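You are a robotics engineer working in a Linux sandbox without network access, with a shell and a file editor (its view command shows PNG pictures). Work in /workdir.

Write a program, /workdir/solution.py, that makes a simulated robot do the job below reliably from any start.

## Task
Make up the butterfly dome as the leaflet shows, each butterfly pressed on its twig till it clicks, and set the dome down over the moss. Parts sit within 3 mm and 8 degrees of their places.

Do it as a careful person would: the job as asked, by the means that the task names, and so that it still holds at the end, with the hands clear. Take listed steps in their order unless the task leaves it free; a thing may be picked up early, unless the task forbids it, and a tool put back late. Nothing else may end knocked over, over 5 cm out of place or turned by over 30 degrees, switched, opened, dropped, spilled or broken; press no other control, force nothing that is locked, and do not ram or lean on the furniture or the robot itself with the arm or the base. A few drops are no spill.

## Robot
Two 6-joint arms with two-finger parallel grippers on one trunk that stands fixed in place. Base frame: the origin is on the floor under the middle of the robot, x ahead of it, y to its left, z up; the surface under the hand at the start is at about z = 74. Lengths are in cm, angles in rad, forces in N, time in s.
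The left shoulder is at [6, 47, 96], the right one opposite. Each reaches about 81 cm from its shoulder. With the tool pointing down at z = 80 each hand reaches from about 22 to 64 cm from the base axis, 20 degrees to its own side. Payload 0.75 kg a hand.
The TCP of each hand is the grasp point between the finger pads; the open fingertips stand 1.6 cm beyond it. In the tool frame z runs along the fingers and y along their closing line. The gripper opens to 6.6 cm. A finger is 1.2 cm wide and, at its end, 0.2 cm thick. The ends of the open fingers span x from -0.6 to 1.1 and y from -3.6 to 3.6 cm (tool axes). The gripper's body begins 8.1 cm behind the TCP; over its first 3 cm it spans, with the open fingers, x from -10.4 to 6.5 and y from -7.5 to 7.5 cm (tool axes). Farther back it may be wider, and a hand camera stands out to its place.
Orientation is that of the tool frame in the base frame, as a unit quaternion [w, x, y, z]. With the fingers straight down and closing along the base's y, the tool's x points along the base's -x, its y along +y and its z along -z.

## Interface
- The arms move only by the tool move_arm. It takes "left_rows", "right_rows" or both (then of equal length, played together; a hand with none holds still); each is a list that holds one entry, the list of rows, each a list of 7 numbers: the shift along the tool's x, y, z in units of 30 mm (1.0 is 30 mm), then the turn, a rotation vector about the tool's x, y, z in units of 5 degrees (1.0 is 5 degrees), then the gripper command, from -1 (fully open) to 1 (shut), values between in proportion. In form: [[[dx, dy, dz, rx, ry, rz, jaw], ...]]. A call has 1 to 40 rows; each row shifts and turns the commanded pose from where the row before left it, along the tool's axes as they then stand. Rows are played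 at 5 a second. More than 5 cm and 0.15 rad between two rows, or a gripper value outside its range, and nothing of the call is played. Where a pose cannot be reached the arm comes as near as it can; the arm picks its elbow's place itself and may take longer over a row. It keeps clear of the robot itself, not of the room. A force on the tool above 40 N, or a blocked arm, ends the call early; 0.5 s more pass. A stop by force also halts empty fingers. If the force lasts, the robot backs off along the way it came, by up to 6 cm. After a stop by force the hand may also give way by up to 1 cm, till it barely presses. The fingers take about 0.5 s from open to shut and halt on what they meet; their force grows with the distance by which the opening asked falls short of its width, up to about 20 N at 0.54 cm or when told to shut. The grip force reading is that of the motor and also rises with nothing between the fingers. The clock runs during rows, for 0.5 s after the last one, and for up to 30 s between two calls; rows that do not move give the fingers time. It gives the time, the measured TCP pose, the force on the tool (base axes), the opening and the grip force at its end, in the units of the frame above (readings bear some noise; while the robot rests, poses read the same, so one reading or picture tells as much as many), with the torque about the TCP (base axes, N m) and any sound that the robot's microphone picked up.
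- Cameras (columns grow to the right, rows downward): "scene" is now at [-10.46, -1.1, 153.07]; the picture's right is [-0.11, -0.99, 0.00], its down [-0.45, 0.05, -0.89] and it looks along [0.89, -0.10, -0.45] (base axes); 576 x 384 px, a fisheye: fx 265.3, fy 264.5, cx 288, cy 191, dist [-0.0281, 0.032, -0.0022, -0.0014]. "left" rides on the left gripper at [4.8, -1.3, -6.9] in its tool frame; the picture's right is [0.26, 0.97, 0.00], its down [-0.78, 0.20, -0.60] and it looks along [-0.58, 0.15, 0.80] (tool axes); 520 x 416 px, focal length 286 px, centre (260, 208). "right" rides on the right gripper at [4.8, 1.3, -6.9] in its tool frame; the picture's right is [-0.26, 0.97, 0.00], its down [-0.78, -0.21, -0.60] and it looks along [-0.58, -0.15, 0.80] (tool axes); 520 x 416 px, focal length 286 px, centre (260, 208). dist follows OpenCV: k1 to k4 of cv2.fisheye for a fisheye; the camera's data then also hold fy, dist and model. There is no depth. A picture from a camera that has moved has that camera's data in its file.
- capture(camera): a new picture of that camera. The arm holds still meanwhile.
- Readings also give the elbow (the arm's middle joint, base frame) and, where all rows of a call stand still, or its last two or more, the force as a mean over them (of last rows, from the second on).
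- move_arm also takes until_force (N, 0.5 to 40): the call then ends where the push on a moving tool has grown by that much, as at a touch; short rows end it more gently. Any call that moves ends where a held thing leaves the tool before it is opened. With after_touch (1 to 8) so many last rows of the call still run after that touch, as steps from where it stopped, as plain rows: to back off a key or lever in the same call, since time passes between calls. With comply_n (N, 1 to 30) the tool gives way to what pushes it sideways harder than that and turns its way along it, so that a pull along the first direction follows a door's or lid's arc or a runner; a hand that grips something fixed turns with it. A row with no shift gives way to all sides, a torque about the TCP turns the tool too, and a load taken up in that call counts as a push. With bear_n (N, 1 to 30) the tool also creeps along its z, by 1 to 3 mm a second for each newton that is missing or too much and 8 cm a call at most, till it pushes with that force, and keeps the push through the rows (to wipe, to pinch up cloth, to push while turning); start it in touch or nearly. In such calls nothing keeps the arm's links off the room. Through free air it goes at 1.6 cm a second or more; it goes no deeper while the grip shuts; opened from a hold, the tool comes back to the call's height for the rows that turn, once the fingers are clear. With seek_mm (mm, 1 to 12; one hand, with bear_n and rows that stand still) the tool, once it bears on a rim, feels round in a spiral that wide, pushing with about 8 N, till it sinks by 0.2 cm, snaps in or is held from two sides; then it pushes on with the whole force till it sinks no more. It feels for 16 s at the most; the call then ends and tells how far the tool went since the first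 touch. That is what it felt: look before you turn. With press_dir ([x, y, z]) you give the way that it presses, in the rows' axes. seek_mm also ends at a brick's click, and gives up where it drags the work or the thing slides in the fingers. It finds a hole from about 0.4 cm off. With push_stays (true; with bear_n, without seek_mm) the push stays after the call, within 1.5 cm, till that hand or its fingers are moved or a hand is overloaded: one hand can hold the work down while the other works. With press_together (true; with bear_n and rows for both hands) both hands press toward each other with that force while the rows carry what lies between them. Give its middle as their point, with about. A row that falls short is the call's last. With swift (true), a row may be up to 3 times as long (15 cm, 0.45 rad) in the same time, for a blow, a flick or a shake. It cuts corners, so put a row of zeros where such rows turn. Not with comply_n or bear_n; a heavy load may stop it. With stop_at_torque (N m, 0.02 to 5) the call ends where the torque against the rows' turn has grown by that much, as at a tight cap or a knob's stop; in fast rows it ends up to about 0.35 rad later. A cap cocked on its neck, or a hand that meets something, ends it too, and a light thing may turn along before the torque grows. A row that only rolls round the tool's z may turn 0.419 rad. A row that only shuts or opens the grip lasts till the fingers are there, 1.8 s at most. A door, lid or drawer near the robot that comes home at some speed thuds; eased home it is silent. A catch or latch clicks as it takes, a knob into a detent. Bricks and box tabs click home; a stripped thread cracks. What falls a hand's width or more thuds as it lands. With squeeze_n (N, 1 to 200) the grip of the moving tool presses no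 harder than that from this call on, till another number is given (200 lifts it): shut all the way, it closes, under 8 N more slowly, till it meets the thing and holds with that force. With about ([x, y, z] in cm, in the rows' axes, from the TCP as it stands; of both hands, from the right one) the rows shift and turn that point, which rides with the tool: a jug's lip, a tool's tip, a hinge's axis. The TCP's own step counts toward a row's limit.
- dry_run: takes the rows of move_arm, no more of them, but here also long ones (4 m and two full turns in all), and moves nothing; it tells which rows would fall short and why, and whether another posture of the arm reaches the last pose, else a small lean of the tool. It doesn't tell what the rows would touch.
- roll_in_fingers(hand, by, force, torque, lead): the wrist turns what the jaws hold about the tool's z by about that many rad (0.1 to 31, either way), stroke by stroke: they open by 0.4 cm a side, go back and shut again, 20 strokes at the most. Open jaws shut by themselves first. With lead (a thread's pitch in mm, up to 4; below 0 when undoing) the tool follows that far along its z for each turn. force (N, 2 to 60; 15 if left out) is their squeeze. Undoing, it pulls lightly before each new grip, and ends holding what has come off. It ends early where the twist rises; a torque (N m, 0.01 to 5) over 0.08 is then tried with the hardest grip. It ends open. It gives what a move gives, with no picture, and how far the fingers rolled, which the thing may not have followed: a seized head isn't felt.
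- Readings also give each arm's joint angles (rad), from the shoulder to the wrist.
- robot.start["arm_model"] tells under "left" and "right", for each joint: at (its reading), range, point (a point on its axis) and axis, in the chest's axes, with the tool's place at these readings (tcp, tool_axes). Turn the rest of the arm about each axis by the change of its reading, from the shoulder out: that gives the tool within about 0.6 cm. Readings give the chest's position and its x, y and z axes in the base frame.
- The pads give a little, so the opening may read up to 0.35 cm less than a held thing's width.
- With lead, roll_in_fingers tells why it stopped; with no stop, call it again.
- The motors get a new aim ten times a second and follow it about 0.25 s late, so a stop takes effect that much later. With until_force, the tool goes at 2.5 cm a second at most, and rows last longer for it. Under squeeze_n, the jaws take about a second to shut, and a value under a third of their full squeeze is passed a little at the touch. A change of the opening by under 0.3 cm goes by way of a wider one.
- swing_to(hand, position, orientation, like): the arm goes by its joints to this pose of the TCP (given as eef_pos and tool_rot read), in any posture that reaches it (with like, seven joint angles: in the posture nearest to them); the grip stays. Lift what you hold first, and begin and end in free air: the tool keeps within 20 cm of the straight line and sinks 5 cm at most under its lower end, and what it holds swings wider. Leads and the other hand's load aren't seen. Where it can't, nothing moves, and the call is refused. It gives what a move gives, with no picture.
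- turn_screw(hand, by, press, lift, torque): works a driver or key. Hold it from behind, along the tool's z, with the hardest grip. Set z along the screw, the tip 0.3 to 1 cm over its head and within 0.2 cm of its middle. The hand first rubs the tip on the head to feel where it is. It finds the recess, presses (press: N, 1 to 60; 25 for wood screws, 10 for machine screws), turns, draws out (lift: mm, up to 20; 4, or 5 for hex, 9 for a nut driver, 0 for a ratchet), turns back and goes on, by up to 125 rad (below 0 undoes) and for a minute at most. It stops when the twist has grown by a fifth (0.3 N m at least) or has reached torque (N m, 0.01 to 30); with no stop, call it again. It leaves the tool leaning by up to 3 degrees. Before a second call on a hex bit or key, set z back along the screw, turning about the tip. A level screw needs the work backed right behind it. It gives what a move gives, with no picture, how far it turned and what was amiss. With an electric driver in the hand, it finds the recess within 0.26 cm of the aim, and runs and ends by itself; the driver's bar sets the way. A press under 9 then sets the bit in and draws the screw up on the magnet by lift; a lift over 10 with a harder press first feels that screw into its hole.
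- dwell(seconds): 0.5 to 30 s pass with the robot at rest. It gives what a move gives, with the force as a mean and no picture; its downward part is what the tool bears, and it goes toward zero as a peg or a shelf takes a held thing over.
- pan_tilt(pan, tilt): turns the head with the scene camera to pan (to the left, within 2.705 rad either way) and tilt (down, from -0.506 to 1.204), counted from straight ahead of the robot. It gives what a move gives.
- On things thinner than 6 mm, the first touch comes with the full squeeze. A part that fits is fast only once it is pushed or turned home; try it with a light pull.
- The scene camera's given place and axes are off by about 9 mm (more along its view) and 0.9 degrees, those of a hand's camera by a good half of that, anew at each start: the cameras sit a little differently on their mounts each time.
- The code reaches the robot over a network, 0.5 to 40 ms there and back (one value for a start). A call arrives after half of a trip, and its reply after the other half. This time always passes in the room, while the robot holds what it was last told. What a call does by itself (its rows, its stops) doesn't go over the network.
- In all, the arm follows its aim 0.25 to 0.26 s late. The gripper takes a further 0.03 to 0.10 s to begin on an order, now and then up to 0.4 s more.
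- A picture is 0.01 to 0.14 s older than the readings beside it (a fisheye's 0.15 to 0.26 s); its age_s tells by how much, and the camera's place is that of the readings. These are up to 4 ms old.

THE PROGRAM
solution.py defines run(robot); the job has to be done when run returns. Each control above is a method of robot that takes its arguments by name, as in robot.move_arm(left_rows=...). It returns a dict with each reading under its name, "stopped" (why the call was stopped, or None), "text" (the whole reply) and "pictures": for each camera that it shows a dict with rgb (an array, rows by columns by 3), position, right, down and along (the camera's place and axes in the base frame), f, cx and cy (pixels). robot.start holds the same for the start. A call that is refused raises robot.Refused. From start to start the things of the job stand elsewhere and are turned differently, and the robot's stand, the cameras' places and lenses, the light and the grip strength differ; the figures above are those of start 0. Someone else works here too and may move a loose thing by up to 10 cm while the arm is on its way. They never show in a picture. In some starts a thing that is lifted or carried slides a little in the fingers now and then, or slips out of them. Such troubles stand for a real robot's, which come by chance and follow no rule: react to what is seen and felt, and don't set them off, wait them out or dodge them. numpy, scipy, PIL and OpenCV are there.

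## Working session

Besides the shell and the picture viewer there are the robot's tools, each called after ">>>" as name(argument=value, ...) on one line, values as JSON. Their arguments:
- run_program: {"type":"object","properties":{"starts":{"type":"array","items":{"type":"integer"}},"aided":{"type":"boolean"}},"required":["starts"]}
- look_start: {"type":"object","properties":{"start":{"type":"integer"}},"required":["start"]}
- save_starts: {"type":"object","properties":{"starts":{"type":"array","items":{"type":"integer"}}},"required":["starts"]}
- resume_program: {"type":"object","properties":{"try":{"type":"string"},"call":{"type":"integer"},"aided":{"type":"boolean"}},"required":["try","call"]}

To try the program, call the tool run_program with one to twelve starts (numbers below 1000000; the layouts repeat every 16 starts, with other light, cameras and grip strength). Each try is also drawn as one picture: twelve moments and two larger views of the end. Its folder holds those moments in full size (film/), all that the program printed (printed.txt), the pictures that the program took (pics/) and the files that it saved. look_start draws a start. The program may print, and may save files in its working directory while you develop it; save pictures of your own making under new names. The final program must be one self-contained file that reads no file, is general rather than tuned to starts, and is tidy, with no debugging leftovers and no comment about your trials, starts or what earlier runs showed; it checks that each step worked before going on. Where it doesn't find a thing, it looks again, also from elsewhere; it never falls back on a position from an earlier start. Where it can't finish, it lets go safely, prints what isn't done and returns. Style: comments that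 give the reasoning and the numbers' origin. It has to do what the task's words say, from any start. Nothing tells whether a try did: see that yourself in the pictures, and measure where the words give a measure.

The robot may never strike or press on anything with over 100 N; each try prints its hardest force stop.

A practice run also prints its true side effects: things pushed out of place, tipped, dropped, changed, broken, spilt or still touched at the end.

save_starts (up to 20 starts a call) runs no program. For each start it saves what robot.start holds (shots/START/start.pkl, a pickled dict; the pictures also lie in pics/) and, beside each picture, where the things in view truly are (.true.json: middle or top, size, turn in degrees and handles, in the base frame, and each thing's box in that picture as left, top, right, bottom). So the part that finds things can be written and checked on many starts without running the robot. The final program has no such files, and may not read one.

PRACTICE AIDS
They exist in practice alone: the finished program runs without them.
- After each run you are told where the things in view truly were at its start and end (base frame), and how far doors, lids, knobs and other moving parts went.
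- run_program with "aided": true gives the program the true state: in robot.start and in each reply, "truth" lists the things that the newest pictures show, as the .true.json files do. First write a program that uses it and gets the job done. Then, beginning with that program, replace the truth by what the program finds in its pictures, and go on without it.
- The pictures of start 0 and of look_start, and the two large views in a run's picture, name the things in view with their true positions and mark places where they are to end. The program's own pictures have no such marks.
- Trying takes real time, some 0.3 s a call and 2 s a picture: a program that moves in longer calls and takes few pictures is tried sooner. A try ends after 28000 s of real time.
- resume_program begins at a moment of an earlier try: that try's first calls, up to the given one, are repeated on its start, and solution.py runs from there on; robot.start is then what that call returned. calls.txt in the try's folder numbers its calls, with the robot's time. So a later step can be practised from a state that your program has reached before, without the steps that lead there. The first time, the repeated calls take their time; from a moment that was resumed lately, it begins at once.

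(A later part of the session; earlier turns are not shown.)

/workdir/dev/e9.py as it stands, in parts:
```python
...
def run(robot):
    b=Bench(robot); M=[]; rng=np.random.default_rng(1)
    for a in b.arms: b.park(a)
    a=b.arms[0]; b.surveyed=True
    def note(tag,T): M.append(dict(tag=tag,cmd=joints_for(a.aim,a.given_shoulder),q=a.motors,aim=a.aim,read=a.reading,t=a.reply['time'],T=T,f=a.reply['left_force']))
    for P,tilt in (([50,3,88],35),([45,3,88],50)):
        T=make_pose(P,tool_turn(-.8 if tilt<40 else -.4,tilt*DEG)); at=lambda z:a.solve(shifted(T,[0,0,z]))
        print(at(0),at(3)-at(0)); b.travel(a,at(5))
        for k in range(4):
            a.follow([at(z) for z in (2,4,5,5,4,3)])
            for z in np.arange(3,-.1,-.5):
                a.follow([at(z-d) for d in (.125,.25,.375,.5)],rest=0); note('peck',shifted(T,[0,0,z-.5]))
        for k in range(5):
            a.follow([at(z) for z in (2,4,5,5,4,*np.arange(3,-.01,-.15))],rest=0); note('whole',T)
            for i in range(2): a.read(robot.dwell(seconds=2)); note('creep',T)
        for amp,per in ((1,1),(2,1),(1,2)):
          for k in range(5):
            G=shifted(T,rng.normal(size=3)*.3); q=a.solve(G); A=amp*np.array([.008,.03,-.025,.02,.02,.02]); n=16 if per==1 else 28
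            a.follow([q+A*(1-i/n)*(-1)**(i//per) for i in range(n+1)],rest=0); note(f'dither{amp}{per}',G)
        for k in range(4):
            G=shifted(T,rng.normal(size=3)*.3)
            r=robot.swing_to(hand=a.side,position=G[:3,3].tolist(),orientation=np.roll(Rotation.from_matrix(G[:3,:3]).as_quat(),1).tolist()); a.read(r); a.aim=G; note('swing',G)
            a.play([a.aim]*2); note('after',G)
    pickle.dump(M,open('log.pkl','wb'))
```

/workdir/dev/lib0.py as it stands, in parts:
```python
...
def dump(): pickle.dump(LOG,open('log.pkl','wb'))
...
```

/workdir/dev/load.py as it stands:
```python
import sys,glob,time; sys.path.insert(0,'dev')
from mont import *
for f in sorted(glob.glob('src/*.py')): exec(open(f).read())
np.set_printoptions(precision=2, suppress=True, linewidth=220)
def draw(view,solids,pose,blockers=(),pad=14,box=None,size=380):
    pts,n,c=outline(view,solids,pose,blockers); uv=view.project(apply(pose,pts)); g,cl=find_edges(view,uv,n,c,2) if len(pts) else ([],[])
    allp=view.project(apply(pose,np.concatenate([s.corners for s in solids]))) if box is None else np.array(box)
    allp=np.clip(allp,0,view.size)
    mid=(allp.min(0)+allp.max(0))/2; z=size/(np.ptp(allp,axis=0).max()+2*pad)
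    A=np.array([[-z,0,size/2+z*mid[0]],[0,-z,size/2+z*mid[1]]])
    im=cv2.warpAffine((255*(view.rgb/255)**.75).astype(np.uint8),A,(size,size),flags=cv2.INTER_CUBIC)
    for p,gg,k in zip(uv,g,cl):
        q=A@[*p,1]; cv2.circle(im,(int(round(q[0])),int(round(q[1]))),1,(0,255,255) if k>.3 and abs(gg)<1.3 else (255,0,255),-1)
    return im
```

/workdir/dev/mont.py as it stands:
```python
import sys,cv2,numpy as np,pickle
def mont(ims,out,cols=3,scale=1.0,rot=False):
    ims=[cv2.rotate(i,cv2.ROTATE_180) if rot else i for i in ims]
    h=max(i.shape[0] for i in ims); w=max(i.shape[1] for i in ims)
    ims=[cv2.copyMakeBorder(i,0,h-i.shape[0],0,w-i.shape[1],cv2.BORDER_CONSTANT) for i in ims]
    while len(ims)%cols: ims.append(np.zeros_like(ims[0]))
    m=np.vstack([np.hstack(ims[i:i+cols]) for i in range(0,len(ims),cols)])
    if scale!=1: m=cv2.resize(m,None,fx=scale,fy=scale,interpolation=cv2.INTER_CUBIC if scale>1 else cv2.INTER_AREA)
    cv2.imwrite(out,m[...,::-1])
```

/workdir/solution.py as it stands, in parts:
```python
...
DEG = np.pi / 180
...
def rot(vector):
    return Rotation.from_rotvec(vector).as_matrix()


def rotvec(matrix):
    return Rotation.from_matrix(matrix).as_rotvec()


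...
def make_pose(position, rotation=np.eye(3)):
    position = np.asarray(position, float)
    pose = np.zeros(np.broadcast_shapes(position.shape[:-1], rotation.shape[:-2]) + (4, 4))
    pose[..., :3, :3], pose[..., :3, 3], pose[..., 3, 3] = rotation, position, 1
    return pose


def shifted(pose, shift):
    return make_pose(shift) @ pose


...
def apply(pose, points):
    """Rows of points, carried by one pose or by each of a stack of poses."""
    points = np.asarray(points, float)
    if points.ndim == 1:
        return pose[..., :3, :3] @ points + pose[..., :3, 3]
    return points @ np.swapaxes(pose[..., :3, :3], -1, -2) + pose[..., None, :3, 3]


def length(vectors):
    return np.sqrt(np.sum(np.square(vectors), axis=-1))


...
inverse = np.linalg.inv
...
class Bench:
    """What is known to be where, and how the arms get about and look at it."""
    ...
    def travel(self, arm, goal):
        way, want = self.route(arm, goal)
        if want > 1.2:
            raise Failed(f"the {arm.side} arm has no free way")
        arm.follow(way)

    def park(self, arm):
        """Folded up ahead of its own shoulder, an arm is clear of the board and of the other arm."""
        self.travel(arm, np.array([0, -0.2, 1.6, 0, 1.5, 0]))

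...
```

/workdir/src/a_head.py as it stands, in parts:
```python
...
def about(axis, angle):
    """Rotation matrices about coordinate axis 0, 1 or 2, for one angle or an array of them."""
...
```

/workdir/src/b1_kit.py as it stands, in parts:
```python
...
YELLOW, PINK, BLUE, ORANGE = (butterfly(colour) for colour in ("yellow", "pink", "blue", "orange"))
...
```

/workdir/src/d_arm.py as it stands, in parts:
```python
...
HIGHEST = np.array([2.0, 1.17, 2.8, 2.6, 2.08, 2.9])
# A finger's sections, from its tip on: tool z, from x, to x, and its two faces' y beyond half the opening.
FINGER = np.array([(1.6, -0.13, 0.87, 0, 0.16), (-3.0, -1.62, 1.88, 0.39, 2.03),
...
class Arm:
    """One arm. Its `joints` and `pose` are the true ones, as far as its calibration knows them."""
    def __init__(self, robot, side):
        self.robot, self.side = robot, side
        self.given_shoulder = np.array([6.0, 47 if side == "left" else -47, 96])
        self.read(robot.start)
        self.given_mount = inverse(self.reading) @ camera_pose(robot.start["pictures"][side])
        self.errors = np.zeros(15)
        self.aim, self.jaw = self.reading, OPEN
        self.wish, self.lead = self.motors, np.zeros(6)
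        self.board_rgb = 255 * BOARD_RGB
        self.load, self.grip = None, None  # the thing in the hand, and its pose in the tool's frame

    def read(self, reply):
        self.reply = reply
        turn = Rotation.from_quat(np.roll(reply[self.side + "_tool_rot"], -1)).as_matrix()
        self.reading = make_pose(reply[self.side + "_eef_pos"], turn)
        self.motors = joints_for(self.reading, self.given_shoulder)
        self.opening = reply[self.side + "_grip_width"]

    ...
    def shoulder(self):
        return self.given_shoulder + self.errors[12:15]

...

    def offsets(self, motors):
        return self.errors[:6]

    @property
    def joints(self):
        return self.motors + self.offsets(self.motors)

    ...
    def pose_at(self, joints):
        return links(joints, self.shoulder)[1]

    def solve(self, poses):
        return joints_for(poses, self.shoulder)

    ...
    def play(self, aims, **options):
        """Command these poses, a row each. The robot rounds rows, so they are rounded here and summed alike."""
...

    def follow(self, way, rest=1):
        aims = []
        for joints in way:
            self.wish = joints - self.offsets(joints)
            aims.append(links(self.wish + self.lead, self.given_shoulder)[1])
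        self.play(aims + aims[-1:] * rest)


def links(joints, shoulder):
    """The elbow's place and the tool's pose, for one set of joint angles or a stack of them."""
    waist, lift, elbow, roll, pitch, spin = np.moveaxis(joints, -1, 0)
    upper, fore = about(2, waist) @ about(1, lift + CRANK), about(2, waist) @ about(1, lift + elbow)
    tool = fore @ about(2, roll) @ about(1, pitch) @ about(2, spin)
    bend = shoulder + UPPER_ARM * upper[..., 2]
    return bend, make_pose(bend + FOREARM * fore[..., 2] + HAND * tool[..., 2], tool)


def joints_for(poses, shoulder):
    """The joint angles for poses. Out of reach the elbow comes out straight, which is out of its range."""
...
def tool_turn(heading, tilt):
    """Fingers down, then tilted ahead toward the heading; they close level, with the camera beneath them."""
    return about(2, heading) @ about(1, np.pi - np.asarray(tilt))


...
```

>>> run_program(starts=[0], aided=true)

```text
start 0: the program crashed; ended at 134 s after 56 calls; force stops 0; side effects: none; picture: runs/012_start0/film.png
truly, at the start (base frame, cm): toadstool middle [56.4, 34.1, 77.2], turned 52.0 degrees; toadstool middle [59.3, 23.8, 77.2], turned 60.0 degrees; crystal point middle [63.6, 15.9, 77.8], turned -105.0 degrees; long twig middle [39.0, 19.5, 79.9], turned -90.0 degrees; long twig middle [51.0, 19.5, 79.9], turned -90.0 degrees; short twig middle [57.0, 19.5, 78.2], turned -90.0 degrees; short twig middle [45.0, 19.5, 78.2], turned -90.0 degrees; clear dome middle [56.8, -16.5, 83.3], turned -90.0 degrees; blue butterfly middle [45.1, -11.5, 77.0], turned -90.0 degrees; orange butterfly middle [37.6, -20.0, 77.0], turned -90.0 degrees; yellow butterfly middle [37.6, -11.5, 77.0], turned -90.0 degrees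; pink butterfly middle [45.1, -20.0, 77.0], turned -90.0 degrees; mossy base middle [49.5, 3.5, 76.3], turned -90.0 degrees; butterfly dome project board middle [48.5, 3.5, 75.3], turned -90.0 degrees
truly, at the end (base frame, cm): toadstool middle [56.4, 34.1, 77.2], turned 52.0 degrees; toadstool middle [59.3, 23.8, 77.2], turned 60.0 degrees; crystal point middle [63.6, 15.9, 77.8], turned -105.0 degrees; long twig middle [39.0, 19.5, 79.9], turned -90.0 degrees; long twig middle [51.0, 19.5, 79.9], turned -90.0 degrees; short twig middle [57.0, 19.5, 78.2], turned -90.0 degrees; short twig middle [45.0, 19.5, 78.2], turned -90.0 degrees; clear dome middle [56.8, -16.5, 83.3], turned -90.0 degrees; blue butterfly middle [45.1, -11.5, 77.0], turned -90.0 degrees; orange butterfly middle [37.6, -20.0, 77.0], turned -90.0 degrees; yellow butterfly middle [37.6, -11.5, 77.0], turned -90.0 degrees; pink butterfly middle [45.1, -20.0, 77.0], turned -90.0 degrees; mossy base middle [49.5, 3.5, 76.3], turned -90.0 degrees; butterfly dome project board middle [48.5, 3.5, 75.3], turned -90.0 degrees; butterfly dome leaflet middle [81.2, -0.2, 87.3], turned -105.0 degrees; green t-shirt middle [66.5, -47.4, 77.5], its own corners (two of the hem, then the upper outer ends) [[62.2, -47.4, 74.5], [66.5, -49.0, 74.5], [71.4, -55.4, 74.5], [65.4, -36.8, 74.7]], the middle of its top edge [71.5, -44.9, 74.5], 20% lying open
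[-0.78  0.66  1.31 -0.02  0.56  0.03] [ 0.   -0.04 -0.04  0.    0.08 -0.  ]
Traceback (most recent call last):
  File "solution.py", line 701, in run
    a.follow([q+A*(1-i/n)*(-1)**(i//per) for i in range(n+1)],rest=0); note(f'dither{amp}{per}',G)
    ~~~~~~~~^^^^^^^^^^^^^^^^^^^^^^^^^^^^^^^^^^^^^^^^^^^^^^^^^^^^^^^^^
  File "solution.py", line 544, in follow
    self.play(aims + aims[-1:] * rest)
    ~~~~~~~~~^^^^^^^^^^^^^^^^^^^^^^^^^
  File "solution.py", line 535, in play
    self.read(self.robot.move_arm(**{self.side + "_rows": [rows]}, **options))
              ~~~~~~~~~~~~~~~~~~~^^^^^^^^^^^^^^^^^^^^^^^^^^^^^^^^^^^^^^^^^^^^
Refused: row 2 steps farther than a row can; nothing moved
```

```bash
cd /workdir; cat > tmp/c4.py <<'E'
exec(open('dev/load.py').read())
M=pickle.load(open(sorted(glob.glob('runs/*/log.pkl'))[-1],'rb')); last=None;n=0
for m in M:
    e=about(2,-m['q'][0])@(m['read'][:3,3]-m['T'][:3,3])*10
    if m['tag'] in('peck',):
        if n%7==0: print('\npeck',end=' ')
        n+=1; print('(%.1f %.1f %.1f)'%tuple(e),end=' ')
    elif m['tag'] in('creep','after'): print('->(%.1f %.1f %.1f)'%tuple(e),end=' ')
    else: print('\n',m['tag'],'(%.1f %.1f %.1f)'%tuple(e),((m['cmd']-m['q'])*1000).round(0),end=' ')
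E
python3 tmp/c4.py
```

```text
Traceback (most recent call last):
  File "/workdir/tmp/c4.py", line 4, in <module>
    e=about(2,-m['q'][0])@(m['read'][:3,3]-m['T'][:3,3])*10
               ~^^^^^
TypeError: list indices must be integers or slices, not str
```

```bash
cd /workdir; sed -i 's/((1,1),(2,1),(1,2))/((1,1),(.6,1),(1,2))/' dev/e9.py; cat src/*.py dev/e9.py > solution.py
```

```text
(no output)
```

>>> run_program(starts=[0], aided=true)

```text
start 0: the program ran to its end; ended at 372 s after 144 calls; force stops 0; side effects: none; picture: runs/013_start0/film.png
truly, at the start (base frame, cm): toadstool middle [56.4, 34.1, 77.2], turned 52.0 degrees; toadstool middle [59.3, 23.8, 77.2], turned 60.0 degrees; crystal point middle [63.6, 15.9, 77.8], turned -105.0 degrees; long twig middle [39.0, 19.5, 79.9], turned -90.0 degrees; long twig middle [51.0, 19.5, 79.9], turned -90.0 degrees; short twig middle [57.0, 19.5, 78.2], turned -90.0 degrees; short twig middle [45.0, 19.5, 78.2], turned -90.0 degrees; clear dome middle [56.8, -16.5, 83.3], turned -90.0 degrees; blue butterfly middle [45.1, -11.5, 77.0], turned -90.0 degrees; orange butterfly middle [37.6, -20.0, 77.0], turned -90.0 degrees; yellow butterfly middle [37.6, -11.5, 77.0], turned -90.0 degrees; pink butterfly middle [45.1, -20.0, 77.0], turned -90.0 degrees; mossy base middle [49.5, 3.5, 76.3], turned -90.0 degrees; butterfly dome project board middle [48.5, 3.5, 75.3], turned -90.0 degrees
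truly, at the end (base frame, cm): toadstool middle [56.4, 34.1, 77.2], turned 52.0 degrees; toadstool middle [59.3, 23.8, 77.2], turned 60.0 degrees; crystal point middle [63.6, 15.9, 77.8], turned -105.0 degrees; long twig middle [39.0, 19.5, 79.9], turned -90.0 degrees; long twig middle [51.0, 19.5, 79.9], turned -90.0 degrees; short twig middle [57.0, 19.5, 78.2], turned -90.0 degrees; short twig middle [45.0, 19.5, 78.2], turned -90.0 degrees; clear dome middle [56.8, -16.5, 83.3], turned -90.0 degrees; blue butterfly middle [45.1, -11.5, 77.0], turned -90.0 degrees; orange butterfly middle [37.6, -20.0, 77.0], turned -90.0 degrees; yellow butterfly middle [37.6, -11.5, 77.0], turned -90.0 degrees; pink butterfly middle [45.1, -20.0, 77.0], turned -90.0 degrees; mossy base middle [49.5, 3.5, 76.3], turned -90.0 degrees; butterfly dome project board middle [48.5, 3.5, 75.3], turned -90.0 degrees; butterfly dome leaflet middle [81.2, -0.2, 87.3], turned -105.0 degrees; green t-shirt middle [66.5, -47.4, 77.5], its own corners (two of the hem, then the upper outer ends) [[62.2, -47.4, 74.5], [66.5, -49.0, 74.5], [71.4, -55.4, 74.5], [65.4, -36.8, 74.7]], the middle of its top edge [71.5, -44.9, 74.5], 20% lying open
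[-0.78  0.66  1.31 -0.02  0.56  0.03] [ 0.   -0.04 -0.04  0.    0.08 -0.  ]
[-0.99  0.56  1.63  1.22  0.47 -1.59] [ 0.   -0.05 -0.02 -0.13  0.03  0.15]
```

```bash
cd /workdir; python3 tmp/c4.py
```

```text
peck (0.9 -0.8 3.3) (0.6 -0.5 2.5) (1.3 -0.3 4.0) (1.7 -0.0 4.2) (1.2 -0.1 4.0) (1.6 0.1 4.6) (2.1 0.2 4.6) 
peck (1.8 0.1 4.4) (0.8 0.1 3.5) (1.4 0.3 4.4) (1.3 0.2 4.7) (1.3 0.2 4.6) (1.9 0.2 3.8) (1.3 0.5 4.4) 
peck (1.5 0.3 4.2) (0.9 0.4 3.4) (1.7 0.4 4.5) (1.6 0.6 4.2) (1.2 0.5 3.9) (1.5 0.3 4.0) (2.0 0.4 4.0) 
peck (1.6 0.6 2.6) (1.8 0.6 3.9) (1.1 0.5 4.7) (0.8 0.6 4.0) (1.1 0.6 4.2) (2.0 0.7 3.9) (1.7 0.7 4.8) 
 whole (1.8 0.6 3.7) [ -1.  -0.  13.  -3. -11.  -3.] ->(1.3 0.8 2.8) ->(0.9 0.8 1.8) 
 whole (0.7 0.8 2.1) [-1.  1.  4. -3. -4. -4.] ->(0.4 0.9 1.3) ->(0.2 1.1 0.9) 
 whole (1.3 1.0 4.2) [ -1.   2.  11.  -3. -11.  -3.] ->(1.1 1.0 3.1) ->(0.9 1.0 2.5) 
 whole (0.9 1.1 1.8) [-2. -1.  8. -1. -8. -4.] ->(0.9 0.8 1.0) ->(0.9 0.8 0.7) 
 whole (1.6 1.0 4.1) [ -1.   1.  12.  -3. -12.  -3.] ->(1.3 0.9 3.3) ->(1.1 1.0 2.5) 
 dither11 (-0.7 1.6 -6.8) [  2. -14.   8. -27. -10.  21.] 
 dither11 (-1.7 1.4 -8.4) [ -0. -13.   2. -11.  -6.   6.] 
 dither11 (-0.9 1.3 -6.7) [  1. -12.   5. -15.  -8.  14.] 
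 dither11 (-0.4 2.6 -7.0) [ -0. -13.   4. -24.  -2.  16.] 
 dither11 (-1.4 1.7 -9.9) [  1. -17.   4. -20.  -6.  15.] 
 dither0.61 (-0.2 0.2 -4.2) [  4. -10.   7. -23.  -8.  18.] 
 dither0.61 (-0.4 1.5 -8.5) [  0. -17.   7. -16.  -7.   9.] 
 dither0.61 (-2.3 0.9 -13.2) [  2. -21.   2. -18.  -6.  11.] 
 dither0.61 (-0.0 0.6 -4.0) [  2. -10.   9. -17. -11.  14.] 
 dither0.61 (-0.5 1.6 -6.2) [  2. -11.   2. -29.  -0.  24.] 
 dither12 (-1.3 -0.1 -7.7) [  4. -14.   7. -20. -12.  14.] 
 dither12 (-0.7 2.0 -6.9) [  0. -15.  10. -20. -13.  12.] 
 dither12 (-1.9 1.2 -8.3) [  2. -14.   5. -20. -13.  18.] 
 dither12 (-0.9 0.9 -7.3) [  3. -14.   7. -24. -10.  13.] 
 dither12 (-1.1 1.0 -8.8) [  1. -17.   9. -15. -13.  14.] 
 swing (-2.3 -1.3 -12.7) [  3. -20.   0.  -4.  -4.   1.] ->(-2.5 -1.3 -12.9) 
 swing (-2.5 -0.9 -16.7) [  2. -27.  -0.  -5.  -1.   8.] ->(-2.6 -0.9 -16.8) 
 swing (-4.2 1.9 -20.3) [ -4. -31.  -2.   3.  -5.   0.] ->(-4.3 1.8 -20.4) 
 swing (-5.9 1.8 -14.0) [ -4. -11. -18.   5.   1.  -3.] ->(-5.7 1.7 -13.8) 
peck (-1.9 1.6 -4.2) (-1.7 1.4 -3.0) (-1.5 0.9 -4.3) (-1.9 1.0 -5.2) (-1.3 0.9 -4.7) (-1.2 0.8 -3.3) (-1.3 1.2 -3.5) 
peck (-0.9 1.1 -4.3) (-1.0 1.0 -4.8) (-1.1 1.1 -3.5) (-1.1 1.1 -3.4) (-1.3 0.8 -4.7) (-1.5 1.0 -4.0) (-1.6 1.0 -3.3) 
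peck (-1.6 1.0 -4.3) (-1.2 0.9 -3.9) (-1.7 0.9 -3.8) (-1.8 0.9 -4.0) (-1.4 0.7 -5.0) (-1.5 1.0 -4.3) (-1.7 0.9 -4.1) 
peck (-0.9 0.6 -4.1) (-1.3 0.9 -3.4) (-1.6 0.7 -3.7) (-1.3 0.6 -4.5) (-1.6 0.5 -4.3) (-1.8 0.3 -4.8) (-1.3 0.5 -3.3) 
 whole (-1.2 0.7 -3.9) [ -1.  -6.   3.  22.  -5. -18.] ->(-1.6 0.8 -4.7) ->(-1.9 0.7 -5.4) 
 whole (-1.3 0.5 -4.1) [ -1.  -6.   3.  21.  -4. -19.] ->(-1.3 0.5 -5.1) ->(-1.8 0.6 -5.5) 
 whole (-2.1 0.6 -5.2) [ -1.  -7.   0.  20.  -5. -18.] ->(-2.1 0.6 -5.6) ->(-2.5 0.2 -5.9) 
 whole (-1.1 0.1 -3.8) [ -0.  -6.   4.  23.  -5. -21.] ->(-1.4 0.2 -4.7) ->(-1.7 0.3 -5.2) 
 whole (-1.1 0.3 -3.9) [ -0.  -6.   4.  23.  -5. -20.] ->(-1.3 0.2 -4.7) ->(-1.8 0.4 -5.3) 
 dither11 (-5.0 -0.0 -15.6) [  0. -21.  -8.  11.  -2.  -7.] 
 dither11 (-3.5 -0.1 -16.3) [ -0. -25.  -4.   1.   2.   3.] 
 dither11 (-4.4 0.4 -15.2) [ -0. -22.  -8.  -2.  -2.   7.] 
 dither11 (-3.6 -0.0 -13.3) [ -2. -18.  -5.  10.   3.  -4.] 
 dither11 (-4.9 -0.9 -17.6) [  0. -24.  -8.  13.   2. -10.] 
 dither0.61 (-3.5 -0.0 -17.4) [ -1. -27.  -6.  -5.   4.  10.] 
 dither0.61 (-3.2 -0.6 -10.9) [  0. -14.  -8.  -3.   4.   5.] 
 dither0.61 (-4.9 1.0 -19.0) [ -2. -28.  -8.   0.   2.   8.] 
 dither0.61 (-3.5 0.4 -10.4) [ -3. -12.  -7.  12.   5.  -4.] 
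 dither0.61 (-4.1 -0.3 -17.2) [ -0. -25.  -6.   4.   1.   1.] 
 dither12 (-4.2 0.8 -13.8) [ -2. -19.  -8.   2.   0.   4.] 
 dither12 (-3.7 1.2 -13.6) [ -2. -20.  -6.  -0.  -1.   7.] 
 dither12 (-3.7 -0.8 -14.3) [  0. -20.  -8.  -4.   5.   8.] 
 dither12 (-4.3 0.6 -13.9) [ -2. -19.  -6.  12.   0.  -6.] 
 dither12 (-4.8 0.6 -14.2) [ -2. -18.  -6.  23.  -0. -18.] 
 swing (-3.2 0.0 -18.0) [  1. -31.   1.  10.  -5.  -4.] ->(-3.5 0.1 -18.2) 
 swing (-5.9 1.6 -9.0) [ -2.  -5. -17.  -2.  -3.   4.] ->(-5.6 1.5 -9.1) 
 swing (-5.7 -1.6 -11.5) [  3. -10. -18.  -9.  -1.   9.] ->(-5.5 -1.6 -11.4) 
 swing (-3.8 1.6 -16.4) [ -3. -24.  -8. -12.   5.   9.] ->(-3.9 1.3 -16.4) 
```

```bash
cd /workdir; python3 - <<'E'
s=open('src/d_arm.py').read()
a=s.index("    def follow(self, way, rest=1):"); b=s.index("def links(")
s=s[:a]+'''    def follow(self, way, rest=0):
        """Go through these joint angles, each joint commanded ahead by what friction takes from it."""
        aims = []
        for joints in way:
            self.sense = np.clip(self.sense + 6 * (joints - self.wish) / FRICTION, -1, 1)
            self.wish = joints
            lead = SAG + self.sense * FRICTION
            lead[1] *= length(apply(self.pose_at(joints), [0, 0, -10])[:2] - self.shoulder[:2]) / 54
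            aims.append(links(joints - self.errors[:6] + lead, self.given_shoulder)[1])
        self.play(aims + aims[-1:] * rest)

    def glide(self, goal, step=0.5):
        """Go straight to a pose, `step` a row."""
        start, goal = self.pose_at(self.wish), shifted(goal, self.trim)
        shift, turn = goal[:3, 3] - start[:3, 3], rotvec(goal[:3, :3] @ start[:3, :3].T)
        shares = np.linspace(0, 1, 2 + int(max(length(shift), 15 * length(turn)) / step))[1:, None]
        way = self.solve(make_pose(start[:3, 3] + shares * shift, rot(shares * turn) @ start[:3, :3]))
        self.follow(way)

    def steer(self, goal, point, step=0.15, gain=0.6):
        """Glide to a pose, and learn from where a point of the tool's frame ends up how to aim the next glide."""
        self.glide(goal, step)
        miss = apply(goal, point) - apply(self.pose, point)
        self.trim = self.trim + gain * miss
        return miss


'''+s[b:]
s=s.replace("self.wish, self.lead = self.motors, np.zeros(6)","self.wish, self.sense, self.trim = self.motors, np.zeros(6), np.zeros(3)")
s=s.replace('''    def offsets(self, motors):
        return self.errors[:6]

''','').replace("self.motors + self.offsets(self.motors)","self.motors + self.errors[:6]")
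s=s.replace("# A finger's sections",'''# A joint ends behind its command by its sag, plus its friction against the way it went (both as
# measured in free moves; the shoulder's hold with the hand 54 out, and grow with that lever).
SAG = np.array([0, -0.019, -0.007, 0, 0, 0])
FRICTION = np.array([0.0022, 0.012, 0.007, 0.004, 0.0035, 0.004])
# A finger's sections''')
open('src/d_arm.py','w').write(s)
E
cat > dev/e9.py <<'E'

import pickle
np.set_printoptions(precision=2, suppress=True, linewidth=200)
def run(robot):
    b=Bench(robot); M=[]; rng=np.random.default_rng(1)
    for a in b.arms: b.park(a)
    a=b.arms[0]; b.surveyed=True; G=a.aim
    r=robot.swing_to(hand=a.side,position=G[:3,3].tolist(),orientation=np.roll(Rotation.from_matrix(G[:3,:3]).as_quat(),1).tolist()); a.read(r)
    def note(tag,T): M.append(dict(tag=tag,cmd=joints_for(a.aim,a.given_shoulder),q=a.motors,aim=a.aim,read=a.reading,t=a.reply['time'],T=T,f=a.reply['left_force'],tip=tip))
    for P,az,tilt in (([50,3,82],-.8,35),([45,3,82],-.4,50),([54,-5,82],-.7,42),([35,50,80],0,10),([55,0,86],-1.1,55)):
        T=make_pose(P,tool_turn(az,tilt*DEG)); tip=apply(inverse(T),np.array(P)-[0,0,4]); print(a.solve(T))
        a.trim=np.zeros(3); b.travel(a,a.solve(shifted(T,[0,0,12]))); G=shifted(T,[0,0,3]); a.steer(G,tip,.6); note('first',G)
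        for k in range(4):
            T2=shifted(T,rng.normal(size=3)*[.15,.15,0])
            for z in np.arange(2.5,-.1,-.5):
                G=shifted(T2,[0,0,z]); a.steer(G,tip); note('peck',G)
            G=shifted(T2,[0,0,1]); a.glide(G,.2); note('up',G)
            G=shifted(T2,[0,0,3]); a.glide(G,.5); note('up2',G)
        for k in range(3):
            G=shifted(T,rng.normal(size=3)*[.15,.15,0]+[0,0,1])
            for i in range(6): a.steer(G,tip); note('hover' if i<5 else 'hover2',G)
        a.glide(shifted(T,[0,0,14]),1.5)
    pickle.dump(M,open('log.pkl','wb'))
E
cat src/*.py dev/e9.py > solution.py
cat > tmp/c4.py <<'E'
exec(open('dev/load.py').read())
M=pickle.load(open(sorted(glob.glob('runs/*/log.pkl'))[-1],'rb')); last=None;n=0
for m in M:
    e=about(2,-m['q'][0])@(apply(m['read'],m['tip'])-apply(m['T'],m['tip']))*10
    print((m['tag'] if m['tag']!=last else '')+'(%.1f %.1f %.0f)'%tuple(e),end='\n' if m['tag'] in('up2','hover2','first') else ' '); last=m['tag']
E
```

```text
(no output)
```

>>> run_program(starts=[0], aided=true)

```text
start 0: the program ran to its end; ended at 377 s after 270 calls; force stops 0; side effects: none; picture: runs/014_start0/film.png
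truly, at the start (base frame, cm): toadstool middle [56.4, 34.1, 77.2], turned 52.0 degrees; toadstool middle [59.3, 23.8, 77.2], turned 60.0 degrees; crystal point middle [63.6, 15.9, 77.8], turned -105.0 degrees; long twig middle [39.0, 19.5, 79.9], turned -90.0 degrees; long twig middle [51.0, 19.5, 79.9], turned -90.0 degrees; short twig middle [57.0, 19.5, 78.2], turned -90.0 degrees; short twig middle [45.0, 19.5, 78.2], turned -90.0 degrees; clear dome middle [56.8, -16.5, 83.3], turned -90.0 degrees; blue butterfly middle [45.1, -11.5, 77.0], turned -90.0 degrees; orange butterfly middle [37.6, -20.0, 77.0], turned -90.0 degrees; yellow butterfly middle [37.6, -11.5, 77.0], turned -90.0 degrees; pink butterfly middle [45.1, -20.0, 77.0], turned -90.0 degrees; mossy base middle [49.5, 3.5, 76.3], turned -90.0 degrees; butterfly dome project board middle [48.5, 3.5, 75.3], turned -90.0 degrees
truly, at the end (base frame, cm): toadstool middle [56.4, 34.1, 77.2], turned 52.0 degrees; toadstool middle [59.3, 23.8, 77.2], turned 60.0 degrees; crystal point middle [63.6, 15.9, 77.8], turned -105.0 degrees; long twig middle [39.0, 19.5, 79.9], turned -90.0 degrees; long twig middle [51.0, 19.5, 79.9], turned -90.0 degrees; short twig middle [57.0, 19.5, 78.2], turned -90.0 degrees; short twig middle [45.0, 19.5, 78.2], turned -90.0 degrees; clear dome middle [56.8, -16.5, 83.3], turned -90.0 degrees; blue butterfly middle [45.1, -11.5, 77.0], turned -90.0 degrees; orange butterfly middle [37.6, -20.0, 77.0], turned -90.0 degrees; yellow butterfly middle [37.6, -11.5, 77.0], turned -90.0 degrees; pink butterfly middle [45.1, -20.0, 77.0], turned -90.0 degrees; mossy base middle [49.5, 3.5, 76.3], turned -90.0 degrees; butterfly dome project board middle [48.5, 3.5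, 75.3], turned -90.0 degrees; butterfly dome leaflet middle [81.2, -0.2, 87.3], turned -105.0 degrees; green t-shirt middle [66.5, -47.4, 77.5], its own corners (two of the hem, then the upper outer ends) [[62.2, -47.4, 74.5], [66.5, -49.0, 74.5], [71.4, -55.4, 74.5], [65.4, -36.8, 74.7]], the middle of its top edge [71.5, -44.9, 74.5], 20% lying open
[-0.78  0.76  1.35 -0.02  0.42  0.04]
[-0.99  0.68  1.64  1.5   0.44 -1.9 ]
[-0.85  1.04  0.84  0.2   0.54 -0.29]
[ 0.12  0.12  2.45 -0.05  0.39  0.16]
[-0.66  0.84  1.23 -1.15  0.39  1.39]
```

```bash
cd /workdir; python3 tmp/c4.py
```

```text
first(-0.6 -2.2 -0)
peck(-0.9 0.4 -0) (-0.2 1.1 1) (-0.1 1.0 -1) (0.0 1.0 -0) (0.1 0.4 0) (-0.9 -0.3 -1) up(-0.2 -1.4 -4) up2(-1.4 -1.5 -4)
peck(0.8 0.3 0) (-0.7 -2.0 1) (-0.8 -0.7 -2) (-0.6 -0.5 -1) (1.9 -0.4 2) (0.1 0.9 0) up(-1.0 1.1 -3) up2(-0.9 1.2 -3)
peck(0.3 1.2 1) (0.5 0.7 0) (-0.4 0.4 0) (-0.3 0.2 0) (-0.5 -0.4 0) (-1.4 -0.2 -2) up(0.5 -0.5 -3) up2(0.7 0.3 -3)
peck(1.3 0.4 2) (0.4 0.4 0) (-0.2 -0.5 1) (-0.3 -0.6 -0) (-0.5 0.2 -1) (-1.9 0.2 -4) up(0.7 0.4 -3) up2(0.9 0.2 -2)
hover(2.1 0.7 3) (0.9 0.2 1) (-0.3 -0.0 -1) (-0.9 -0.1 -1) (0.0 -0.3 -0) hover2(-0.1 -0.5 0)
hover(0.5 -0.3 2) (1.5 -0.2 0) (0.2 0.4 -1) (-1.3 0.8 -3) (-1.9 -0.6 -2) hover2(1.0 -1.1 2)
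hover(0.6 1.6 -0) (-0.6 -0.4 -1) (-0.2 -0.4 -0) (0.1 -0.4 0) (0.7 -0.3 1) hover2(0.2 -0.4 0)
first(-0.5 -1.1 -1)
peck(0.5 -0.4 1) (-0.9 0.1 1) (0.1 0.0 -1) (1.8 0.5 2) (-1.0 -0.5 -1) (0.6 -0.4 1) up(-1.9 1.7 -4) up2(-3.1 2.4 -6)
peck(-0.5 1.9 -1) (0.1 1.1 1) (0.9 -1.2 -0) (-0.2 -0.7 0) (-1.8 -0.6 -2) (0.3 -0.1 1) up(0.2 0.9 -3) up2(-1.2 1.5 -3)
peck(0.2 -1.1 -0) (-0.1 0.8 -1) (0.4 0.2 1) (-0.1 0.1 1) (-1.4 -0.4 -2) (1.1 -0.7 1) up(-2.2 1.9 -4) up2(-2.1 2.7 -5)
peck(0.4 0.6 1) (0.2 -0.5 -1) (0.3 0.0 0) (-0.5 0.2 1) (-0.3 -0.7 -0) (0.7 0.8 2) up(-2.3 0.0 -5) up2(-2.2 -1.3 -5)
hover(-1.0 0.5 -1) (-0.1 0.0 0) (0.8 0.1 1) (-0.7 1.0 -1) (-0.5 0.7 -0) hover2(0.8 -0.4 1)
hover(0.8 -0.8 0) (0.2 -0.7 -1) (-0.3 -0.3 -1) (-1.5 -0.4 -2) (-0.3 0.0 -1) hover2(1.1 0.1 1)
hover(0.6 -0.0 0) (0.5 0.0 0) (-0.8 0.2 -1) (-0.6 -0.2 -0) (0.7 0.2 1) hover2(0.4 0.7 1)
first(-2.5 0.3 -3)
peck(-0.4 0.8 0) (0.3 0.1 1) (-0.7 -0.8 -3) (1.0 -0.3 2) (-1.2 0.3 -2) (1.2 1.2 2) up(-0.9 -0.3 -6) up2(-1.1 -2.4 -3)
peck(-0.6 -1.1 -3) (1.2 -0.8 2) (-0.8 0.2 -2) (1.3 -0.5 2) (-0.1 -0.2 0) (-0.7 -0.1 -2) up(-1.7 -0.4 -4) up2(-0.7 -0.1 -3)
peck(0.3 0.0 -1) (-0.1 0.6 1) (-0.3 1.2 -0) (-1.3 -0.2 -1) (2.1 -0.6 3) (-0.7 -0.0 -1) up(-2.0 -0.3 -4) up2(-0.4 0.6 -1)
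peck(-0.4 0.2 -2) (-1.0 0.0 0) (2.0 -1.4 2) (-0.6 1.2 -1) (0.9 0.0 2) (-0.4 -0.2 1) up(-0.8 -1.4 -2) up2(-1.4 -1.7 -6)
hover(-0.1 -0.4 -1) (-0.5 0.0 -1) (-0.3 0.2 -2) (0.5 0.6 2) (-0.6 0.7 -3) hover2(0.7 0.2 2)
hover(1.6 -0.4 2) (-1.3 -1.1 -5) (-0.0 -0.5 0) (0.8 -0.3 1) (-1.6 0.8 -4) hover2(-0.3 0.6 1)
hover(-0.2 -1.7 -1) (-0.3 -0.4 3) (3.3 0.1 5) (-0.8 1.8 -1) (-0.5 0.7 -0) hover2(1.0 -0.4 3)
first(0.9 1.0 1)
peck(-0.1 0.5 -0) (-1.7 -0.3 -0) (-0.6 -0.1 0) (1.2 -0.1 -1) (1.4 0.1 -0) (0.8 0.2 1) up(-0.5 -0.5 -1) up2(0.7 -0.9 -1)
peck(2.9 -1.2 1) (-1.4 -0.5 -1) (-0.9 -0.2 1) (-0.9 -0.1 0) (-0.1 0.1 0) (-0.2 0.1 -0) up(0.3 1.4 -2) up2(-1.3 0.8 -1)
peck(0.2 0.0 -0) (0.5 0.8 -1) (-0.7 -0.3 1) (0.0 -0.5 -0) (-0.2 0.7 1) (-0.7 0.6 -1) up(0.5 -0.4 -1) up2(1.1 -1.0 -1)
peck(1.2 -0.5 1) (1.0 -0.5 -1) (-0.7 -0.2 1) (-0.3 0.0 -0) (-0.1 0.0 -1) (-1.1 0.3 -0) up(0.0 0.8 -1) up2(1.3 0.0 -1)
hover(-0.1 0.3 0) (-0.3 0.0 0) (-0.9 -0.4 -0) (1.0 -0.2 0) (1.5 0.1 0) hover2(0.1 0.1 -0)
hover(0.5 0.3 -0) (-1.1 0.4 -1) (-0.8 0.2 -1) (0.2 -0.1 0) (0.3 -0.1 0) hover2(0.4 -0.1 0)
hover(1.2 0.5 0) (-1.1 0.1 -0) (1.0 -0.1 1) (0.3 -0.4 1) (-0.1 0.2 -0) hover2(-0.2 0.2 -0)
first(-1.5 -2.3 -1)
peck(-0.0 0.9 -1) (1.5 2.1 1) (-0.5 0.4 -2) (-0.9 0.1 1) (0.1 0.0 0) (0.9 -0.5 1) up(-1.9 -0.1 -4) up2(-0.9 -0.1 -5)
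peck(0.3 -0.0 -0) (-0.2 0.2 -1) (-0.1 -0.4 0) (-1.8 0.3 -2) (1.5 0.2 3) (0.0 -0.2 -1) up(-0.9 -1.1 -4) up2(-1.0 -0.8 -4)
peck(-0.3 -0.5 2) (0.8 -0.0 0) (-1.1 0.3 -1) (0.5 0.3 0) (0.3 0.4 1) (-0.4 -0.0 -2) up(0.1 -1.4 -2) up2(-1.1 -1.4 -3)
peck(-1.6 -1.3 -2) (0.6 -0.6 2) (-0.1 1.1 1) (-0.4 0.9 -2) (-1.3 -0.0 -3) (2.5 0.0 5) up(-1.3 -2.4 -4) up2(-0.5 -2.1 -4)
hover(-0.1 -0.5 -1) (-0.8 -1.3 -2) (0.5 -0.2 1) (1.5 0.1 2) (-0.2 1.0 -1) hover2(-0.4 0.3 -2)
hover(-0.9 -1.3 1) (-0.1 0.1 1) (0.2 1.1 2) (0.5 0.4 1) (0.2 0.1 0) hover2(0.3 -0.0 0)
hover(-0.3 0.1 -4) (-0.7 -0.2 -2) (-0.4 -0.3 -1) (-0.4 -0.0 -0) (-0.2 0.3 -0) hover2(0.4 0.2 1)
```

```bash
cd /workdir
cat > tmp/t.py <<'E'
exec(open('dev/load.py').read())
C=BLUE.patch
for h in range(0,95,5):
    d=np.array([-np.sin(h*DEG),np.cos(h*DEG),0]); f=np.array([np.cos(h*DEG),np.sin(h*DEG),0])
    s=C@d; w=np.exp((s-s.max())/.02); a=w@C/w.sum(); w=np.exp((s.min()-s)/.02); b=w@C/w.sum()
    print(h,'width %.2f mid %.2f'%(np.ptp(s),(s.max()+s.min())/2),'along %.2f %.2f'%(a@f,b@f),'z %.2f %.2f'%(a[2],b[2]))
E
python3 tmp/t.py
```

```text
0 width 4.19 mid 0.00 along 0.92 0.92 z 1.39 1.39
5 width 4.17 mid -0.08 along 1.04 0.79 z 1.39 1.39
10 width 4.14 mid -0.16 along 1.14 0.65 z 1.39 1.39
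15 width 4.09 mid -0.24 along 0.90 0.50 z 1.36 1.39
20 width 4.14 mid -0.25 along -0.35 0.34 z 1.27 1.39
25 width 4.18 mid -0.25 along -0.26 0.17 z 1.27 1.38
30 width 4.20 mid -0.24 along -0.16 0.01 z 1.26 1.38
35 width 4.21 mid -0.24 along -0.06 -0.15 z 1.25 1.38
40 width 4.19 mid -0.23 along 0.04 -0.32 z 1.25 1.37
45 width 4.15 mid -0.21 along 0.13 -0.48 z 1.24 1.37
50 width 4.08 mid -0.19 along 0.22 -0.64 z 1.23 1.37
55 width 3.99 mid -0.18 along 0.31 -0.79 z 1.22 1.37
60 width 3.89 mid -0.15 along 0.39 -0.93 z 1.22 1.37
65 width 3.77 mid -0.13 along 0.48 -1.07 z 1.22 1.37
70 width 3.61 mid -0.10 along 0.56 -1.19 z 1.22 1.38
75 width 3.45 mid -0.07 along 0.65 -1.29 z 1.23 1.39
80 width 3.28 mid -0.04 along 0.73 -1.38 z 1.24 1.40
85 width 3.08 mid -0.02 along 0.80 -1.46 z 1.26 1.42
90 width 2.86 mid 0.01 along -0.00 -0.00 z 1.28 1.43
```

```bash
cd /workdir; wc -l src/*.py; sed -n 40,150p src/d_arm.py
```

```text
  105 src/a_head.py
   31 src/b0_solid.py
  100 src/b1_kit.py
  194 src/c_vision.py
  176 src/d_arm.py
   93 src/e_space.py
  699 total
    axes = np.array([picture["right"], picture["down"], picture["along"]]).T
    return make_pose(picture["position"], Rotation.from_matrix(axes).as_matrix())


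class Arm:
    """One arm. Its `joints` and `pose` are the true ones, as far as its calibration knows them."""

    def __init__(self, robot, side):
        self.robot, self.side = robot, side
        self.given_shoulder = np.array([6.0, 47 if side == "left" else -47, 96])
        self.read(robot.start)
        self.given_mount = inverse(self.reading) @ camera_pose(robot.start["pictures"][side])
        self.errors = np.zeros(15)
        self.aim, self.jaw = self.reading, OPEN
        self.wish, self.sense, self.trim = self.motors, np.zeros(6), np.zeros(3)
        self.board_rgb = 255 * BOARD_RGB
        self.load, self.grip = None, None  # the thing in the hand, and its pose in the tool's frame

    def read(self, reply):
        self.reply = reply
        turn = Rotation.from_quat(np.roll(reply[self.side + "_tool_rot"], -1)).as_matrix()
        self.reading = make_pose(reply[self.side + "_eef_pos"], turn)
        self.motors = joints_for(self.reading, self.given_shoulder)
        self.opening = reply[self.side + "_grip_width"]

    @property
    def shoulder(self):
        return self.given_shoulder + self.errors[12:15]

    @property
    def mount(self):
        return make_pose(self.given_mount[:3, 3] + self.errors[9:12], self.given_mount[:3, :3] @ rot(self.errors[6:9]))

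    @property
    def joints(self):
        return self.motors + self.errors[:6]

    @property
    def pose(self):
        return self.pose_at(self.joints)

    def pose_at(self, joints):
        return links(joints, self.shoulder)[1]

    def solve(self, poses):
        return joints_for(poses, self.shoulder)

    def balls(self, joints, opening):
        """The middles and radii of balls that hold the forearm, the hand and its load."""
        elbow, tool = links(joints, self.shoulder)
        hand = hand_balls(opening, self.given_mount[:3, 3])
        if self.load:
            hand = np.vstack([hand, load_balls(self.load.kind, self.grip)])
        wrist = apply(tool, [0, 0, -HAND])
        forearm = np.stack([elbow + share * (wrist - elbow) for share in np.arange(0, 1, 0.17)], axis=-2)
        return np.concatenate([forearm, apply(tool, hand[:, :3])], axis=-2), np.r_[[4.5] * 6, hand[:, 3]]

    def play(self, aims, **options):
        """Command these poses, a row each. The robot rounds rows, so they are rounded here and summed alike."""
        for first in range(0, len(aims), 40):
            rows = []
            for aim in aims[first:first + 40]:
                step = inverse(self.aim) @ aim
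                shift, turn = step[:3, 3].round(2), rotvec(step[:3, :3]).round(3)
                self.aim = self.aim @ make_pose(shift, rot(turn))
                rows.append(np.r_[shift / 3, turn / (5 * DEG), 1 - 2 * self.jaw / OPEN].tolist())
            self.read(self.robot.move_arm(**{self.side + "_rows": [rows]}, **options))
            if self.reply["stopped"]:
                raise Failed(f"the {self.side} arm was stopped: {self.reply['stopped']}")

    def follow(self, way, rest=0):
        """Go through these joint angles, each joint commanded ahead by what friction takes from it."""
        aims = []
        for joints in way:
            self.sense = np.clip(self.sense + 6 * (joints - self.wish) / FRICTION, -1, 1)
            self.wish = joints
            lead = SAG + self.sense * FRICTION
            lead[1] *= length(apply(self.pose_at(joints), [0, 0, -10])[:2] - self.shoulder[:2]) / 54
            aims.append(links(joints - self.errors[:6] + lead, self.given_shoulder)[1])
        self.play(aims + aims[-1:] * rest)

    def glide(self, goal, step=0.5):
        """Go straight to a pose, `step` a row."""
        start, goal = self.pose_at(self.wish), shifted(goal, self.trim)
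        shift, turn = goal[:3, 3] - start[:3, 3], rotvec(goal[:3, :3] @ start[:3, :3].T)
        shares = np.linspace(0, 1, 2 + int(max(length(shift), 15 * length(turn)) / step))[1:, None]
        way = self.solve(make_pose(start[:3, 3] + shares * shift, rot(shares * turn) @ start[:3, :3]))
        self.follow(way)

    def steer(self, goal, point, step=0.15, gain=0.6):
        """Glide to a pose, and learn from where a point of the tool's frame ends up how to aim the next glide."""
        self.glide(goal, step)
        miss = apply(goal, point) - apply(self.pose, point)
        self.trim = self.trim + gain * miss
        return miss


def links(joints, shoulder):
    """The elbow's place and the tool's pose, for one set of joint angles or a stack of them."""
    waist, lift, elbow, roll, pitch, spin = np.moveaxis(joints, -1, 0)
    upper, fore = about(2, waist) @ about(1, lift + CRANK), about(2, waist) @ about(1, lift + elbow)
    tool = fore @ about(2, roll) @ about(1, pitch) @ about(2, spin)
    bend = shoulder + UPPER_ARM * upper[..., 2]
    return bend, make_pose(bend + FOREARM * fore[..., 2] + HAND * tool[..., 2], tool)


def joints_for(poses, shoulder):
    """The joint angles for poses. Out of reach the elbow comes out straight, which is out of its range."""
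    x, y, z = np.moveaxis(apply(poses, [0, 0, -HAND]) - shoulder, -1, 0)
    bend = np.arccos(np.clip((x * x + y * y + z * z - UPPER_ARM ** 2 - FOREARM ** 2) / (2 * UPPER_ARM * FOREARM), -1, 1))
    slope = np.arctan2(np.hypot(x, y), z) - np.arctan2(FOREARM * np.sin(bend), UPPER_ARM + FOREARM * np.cos(bend))
```

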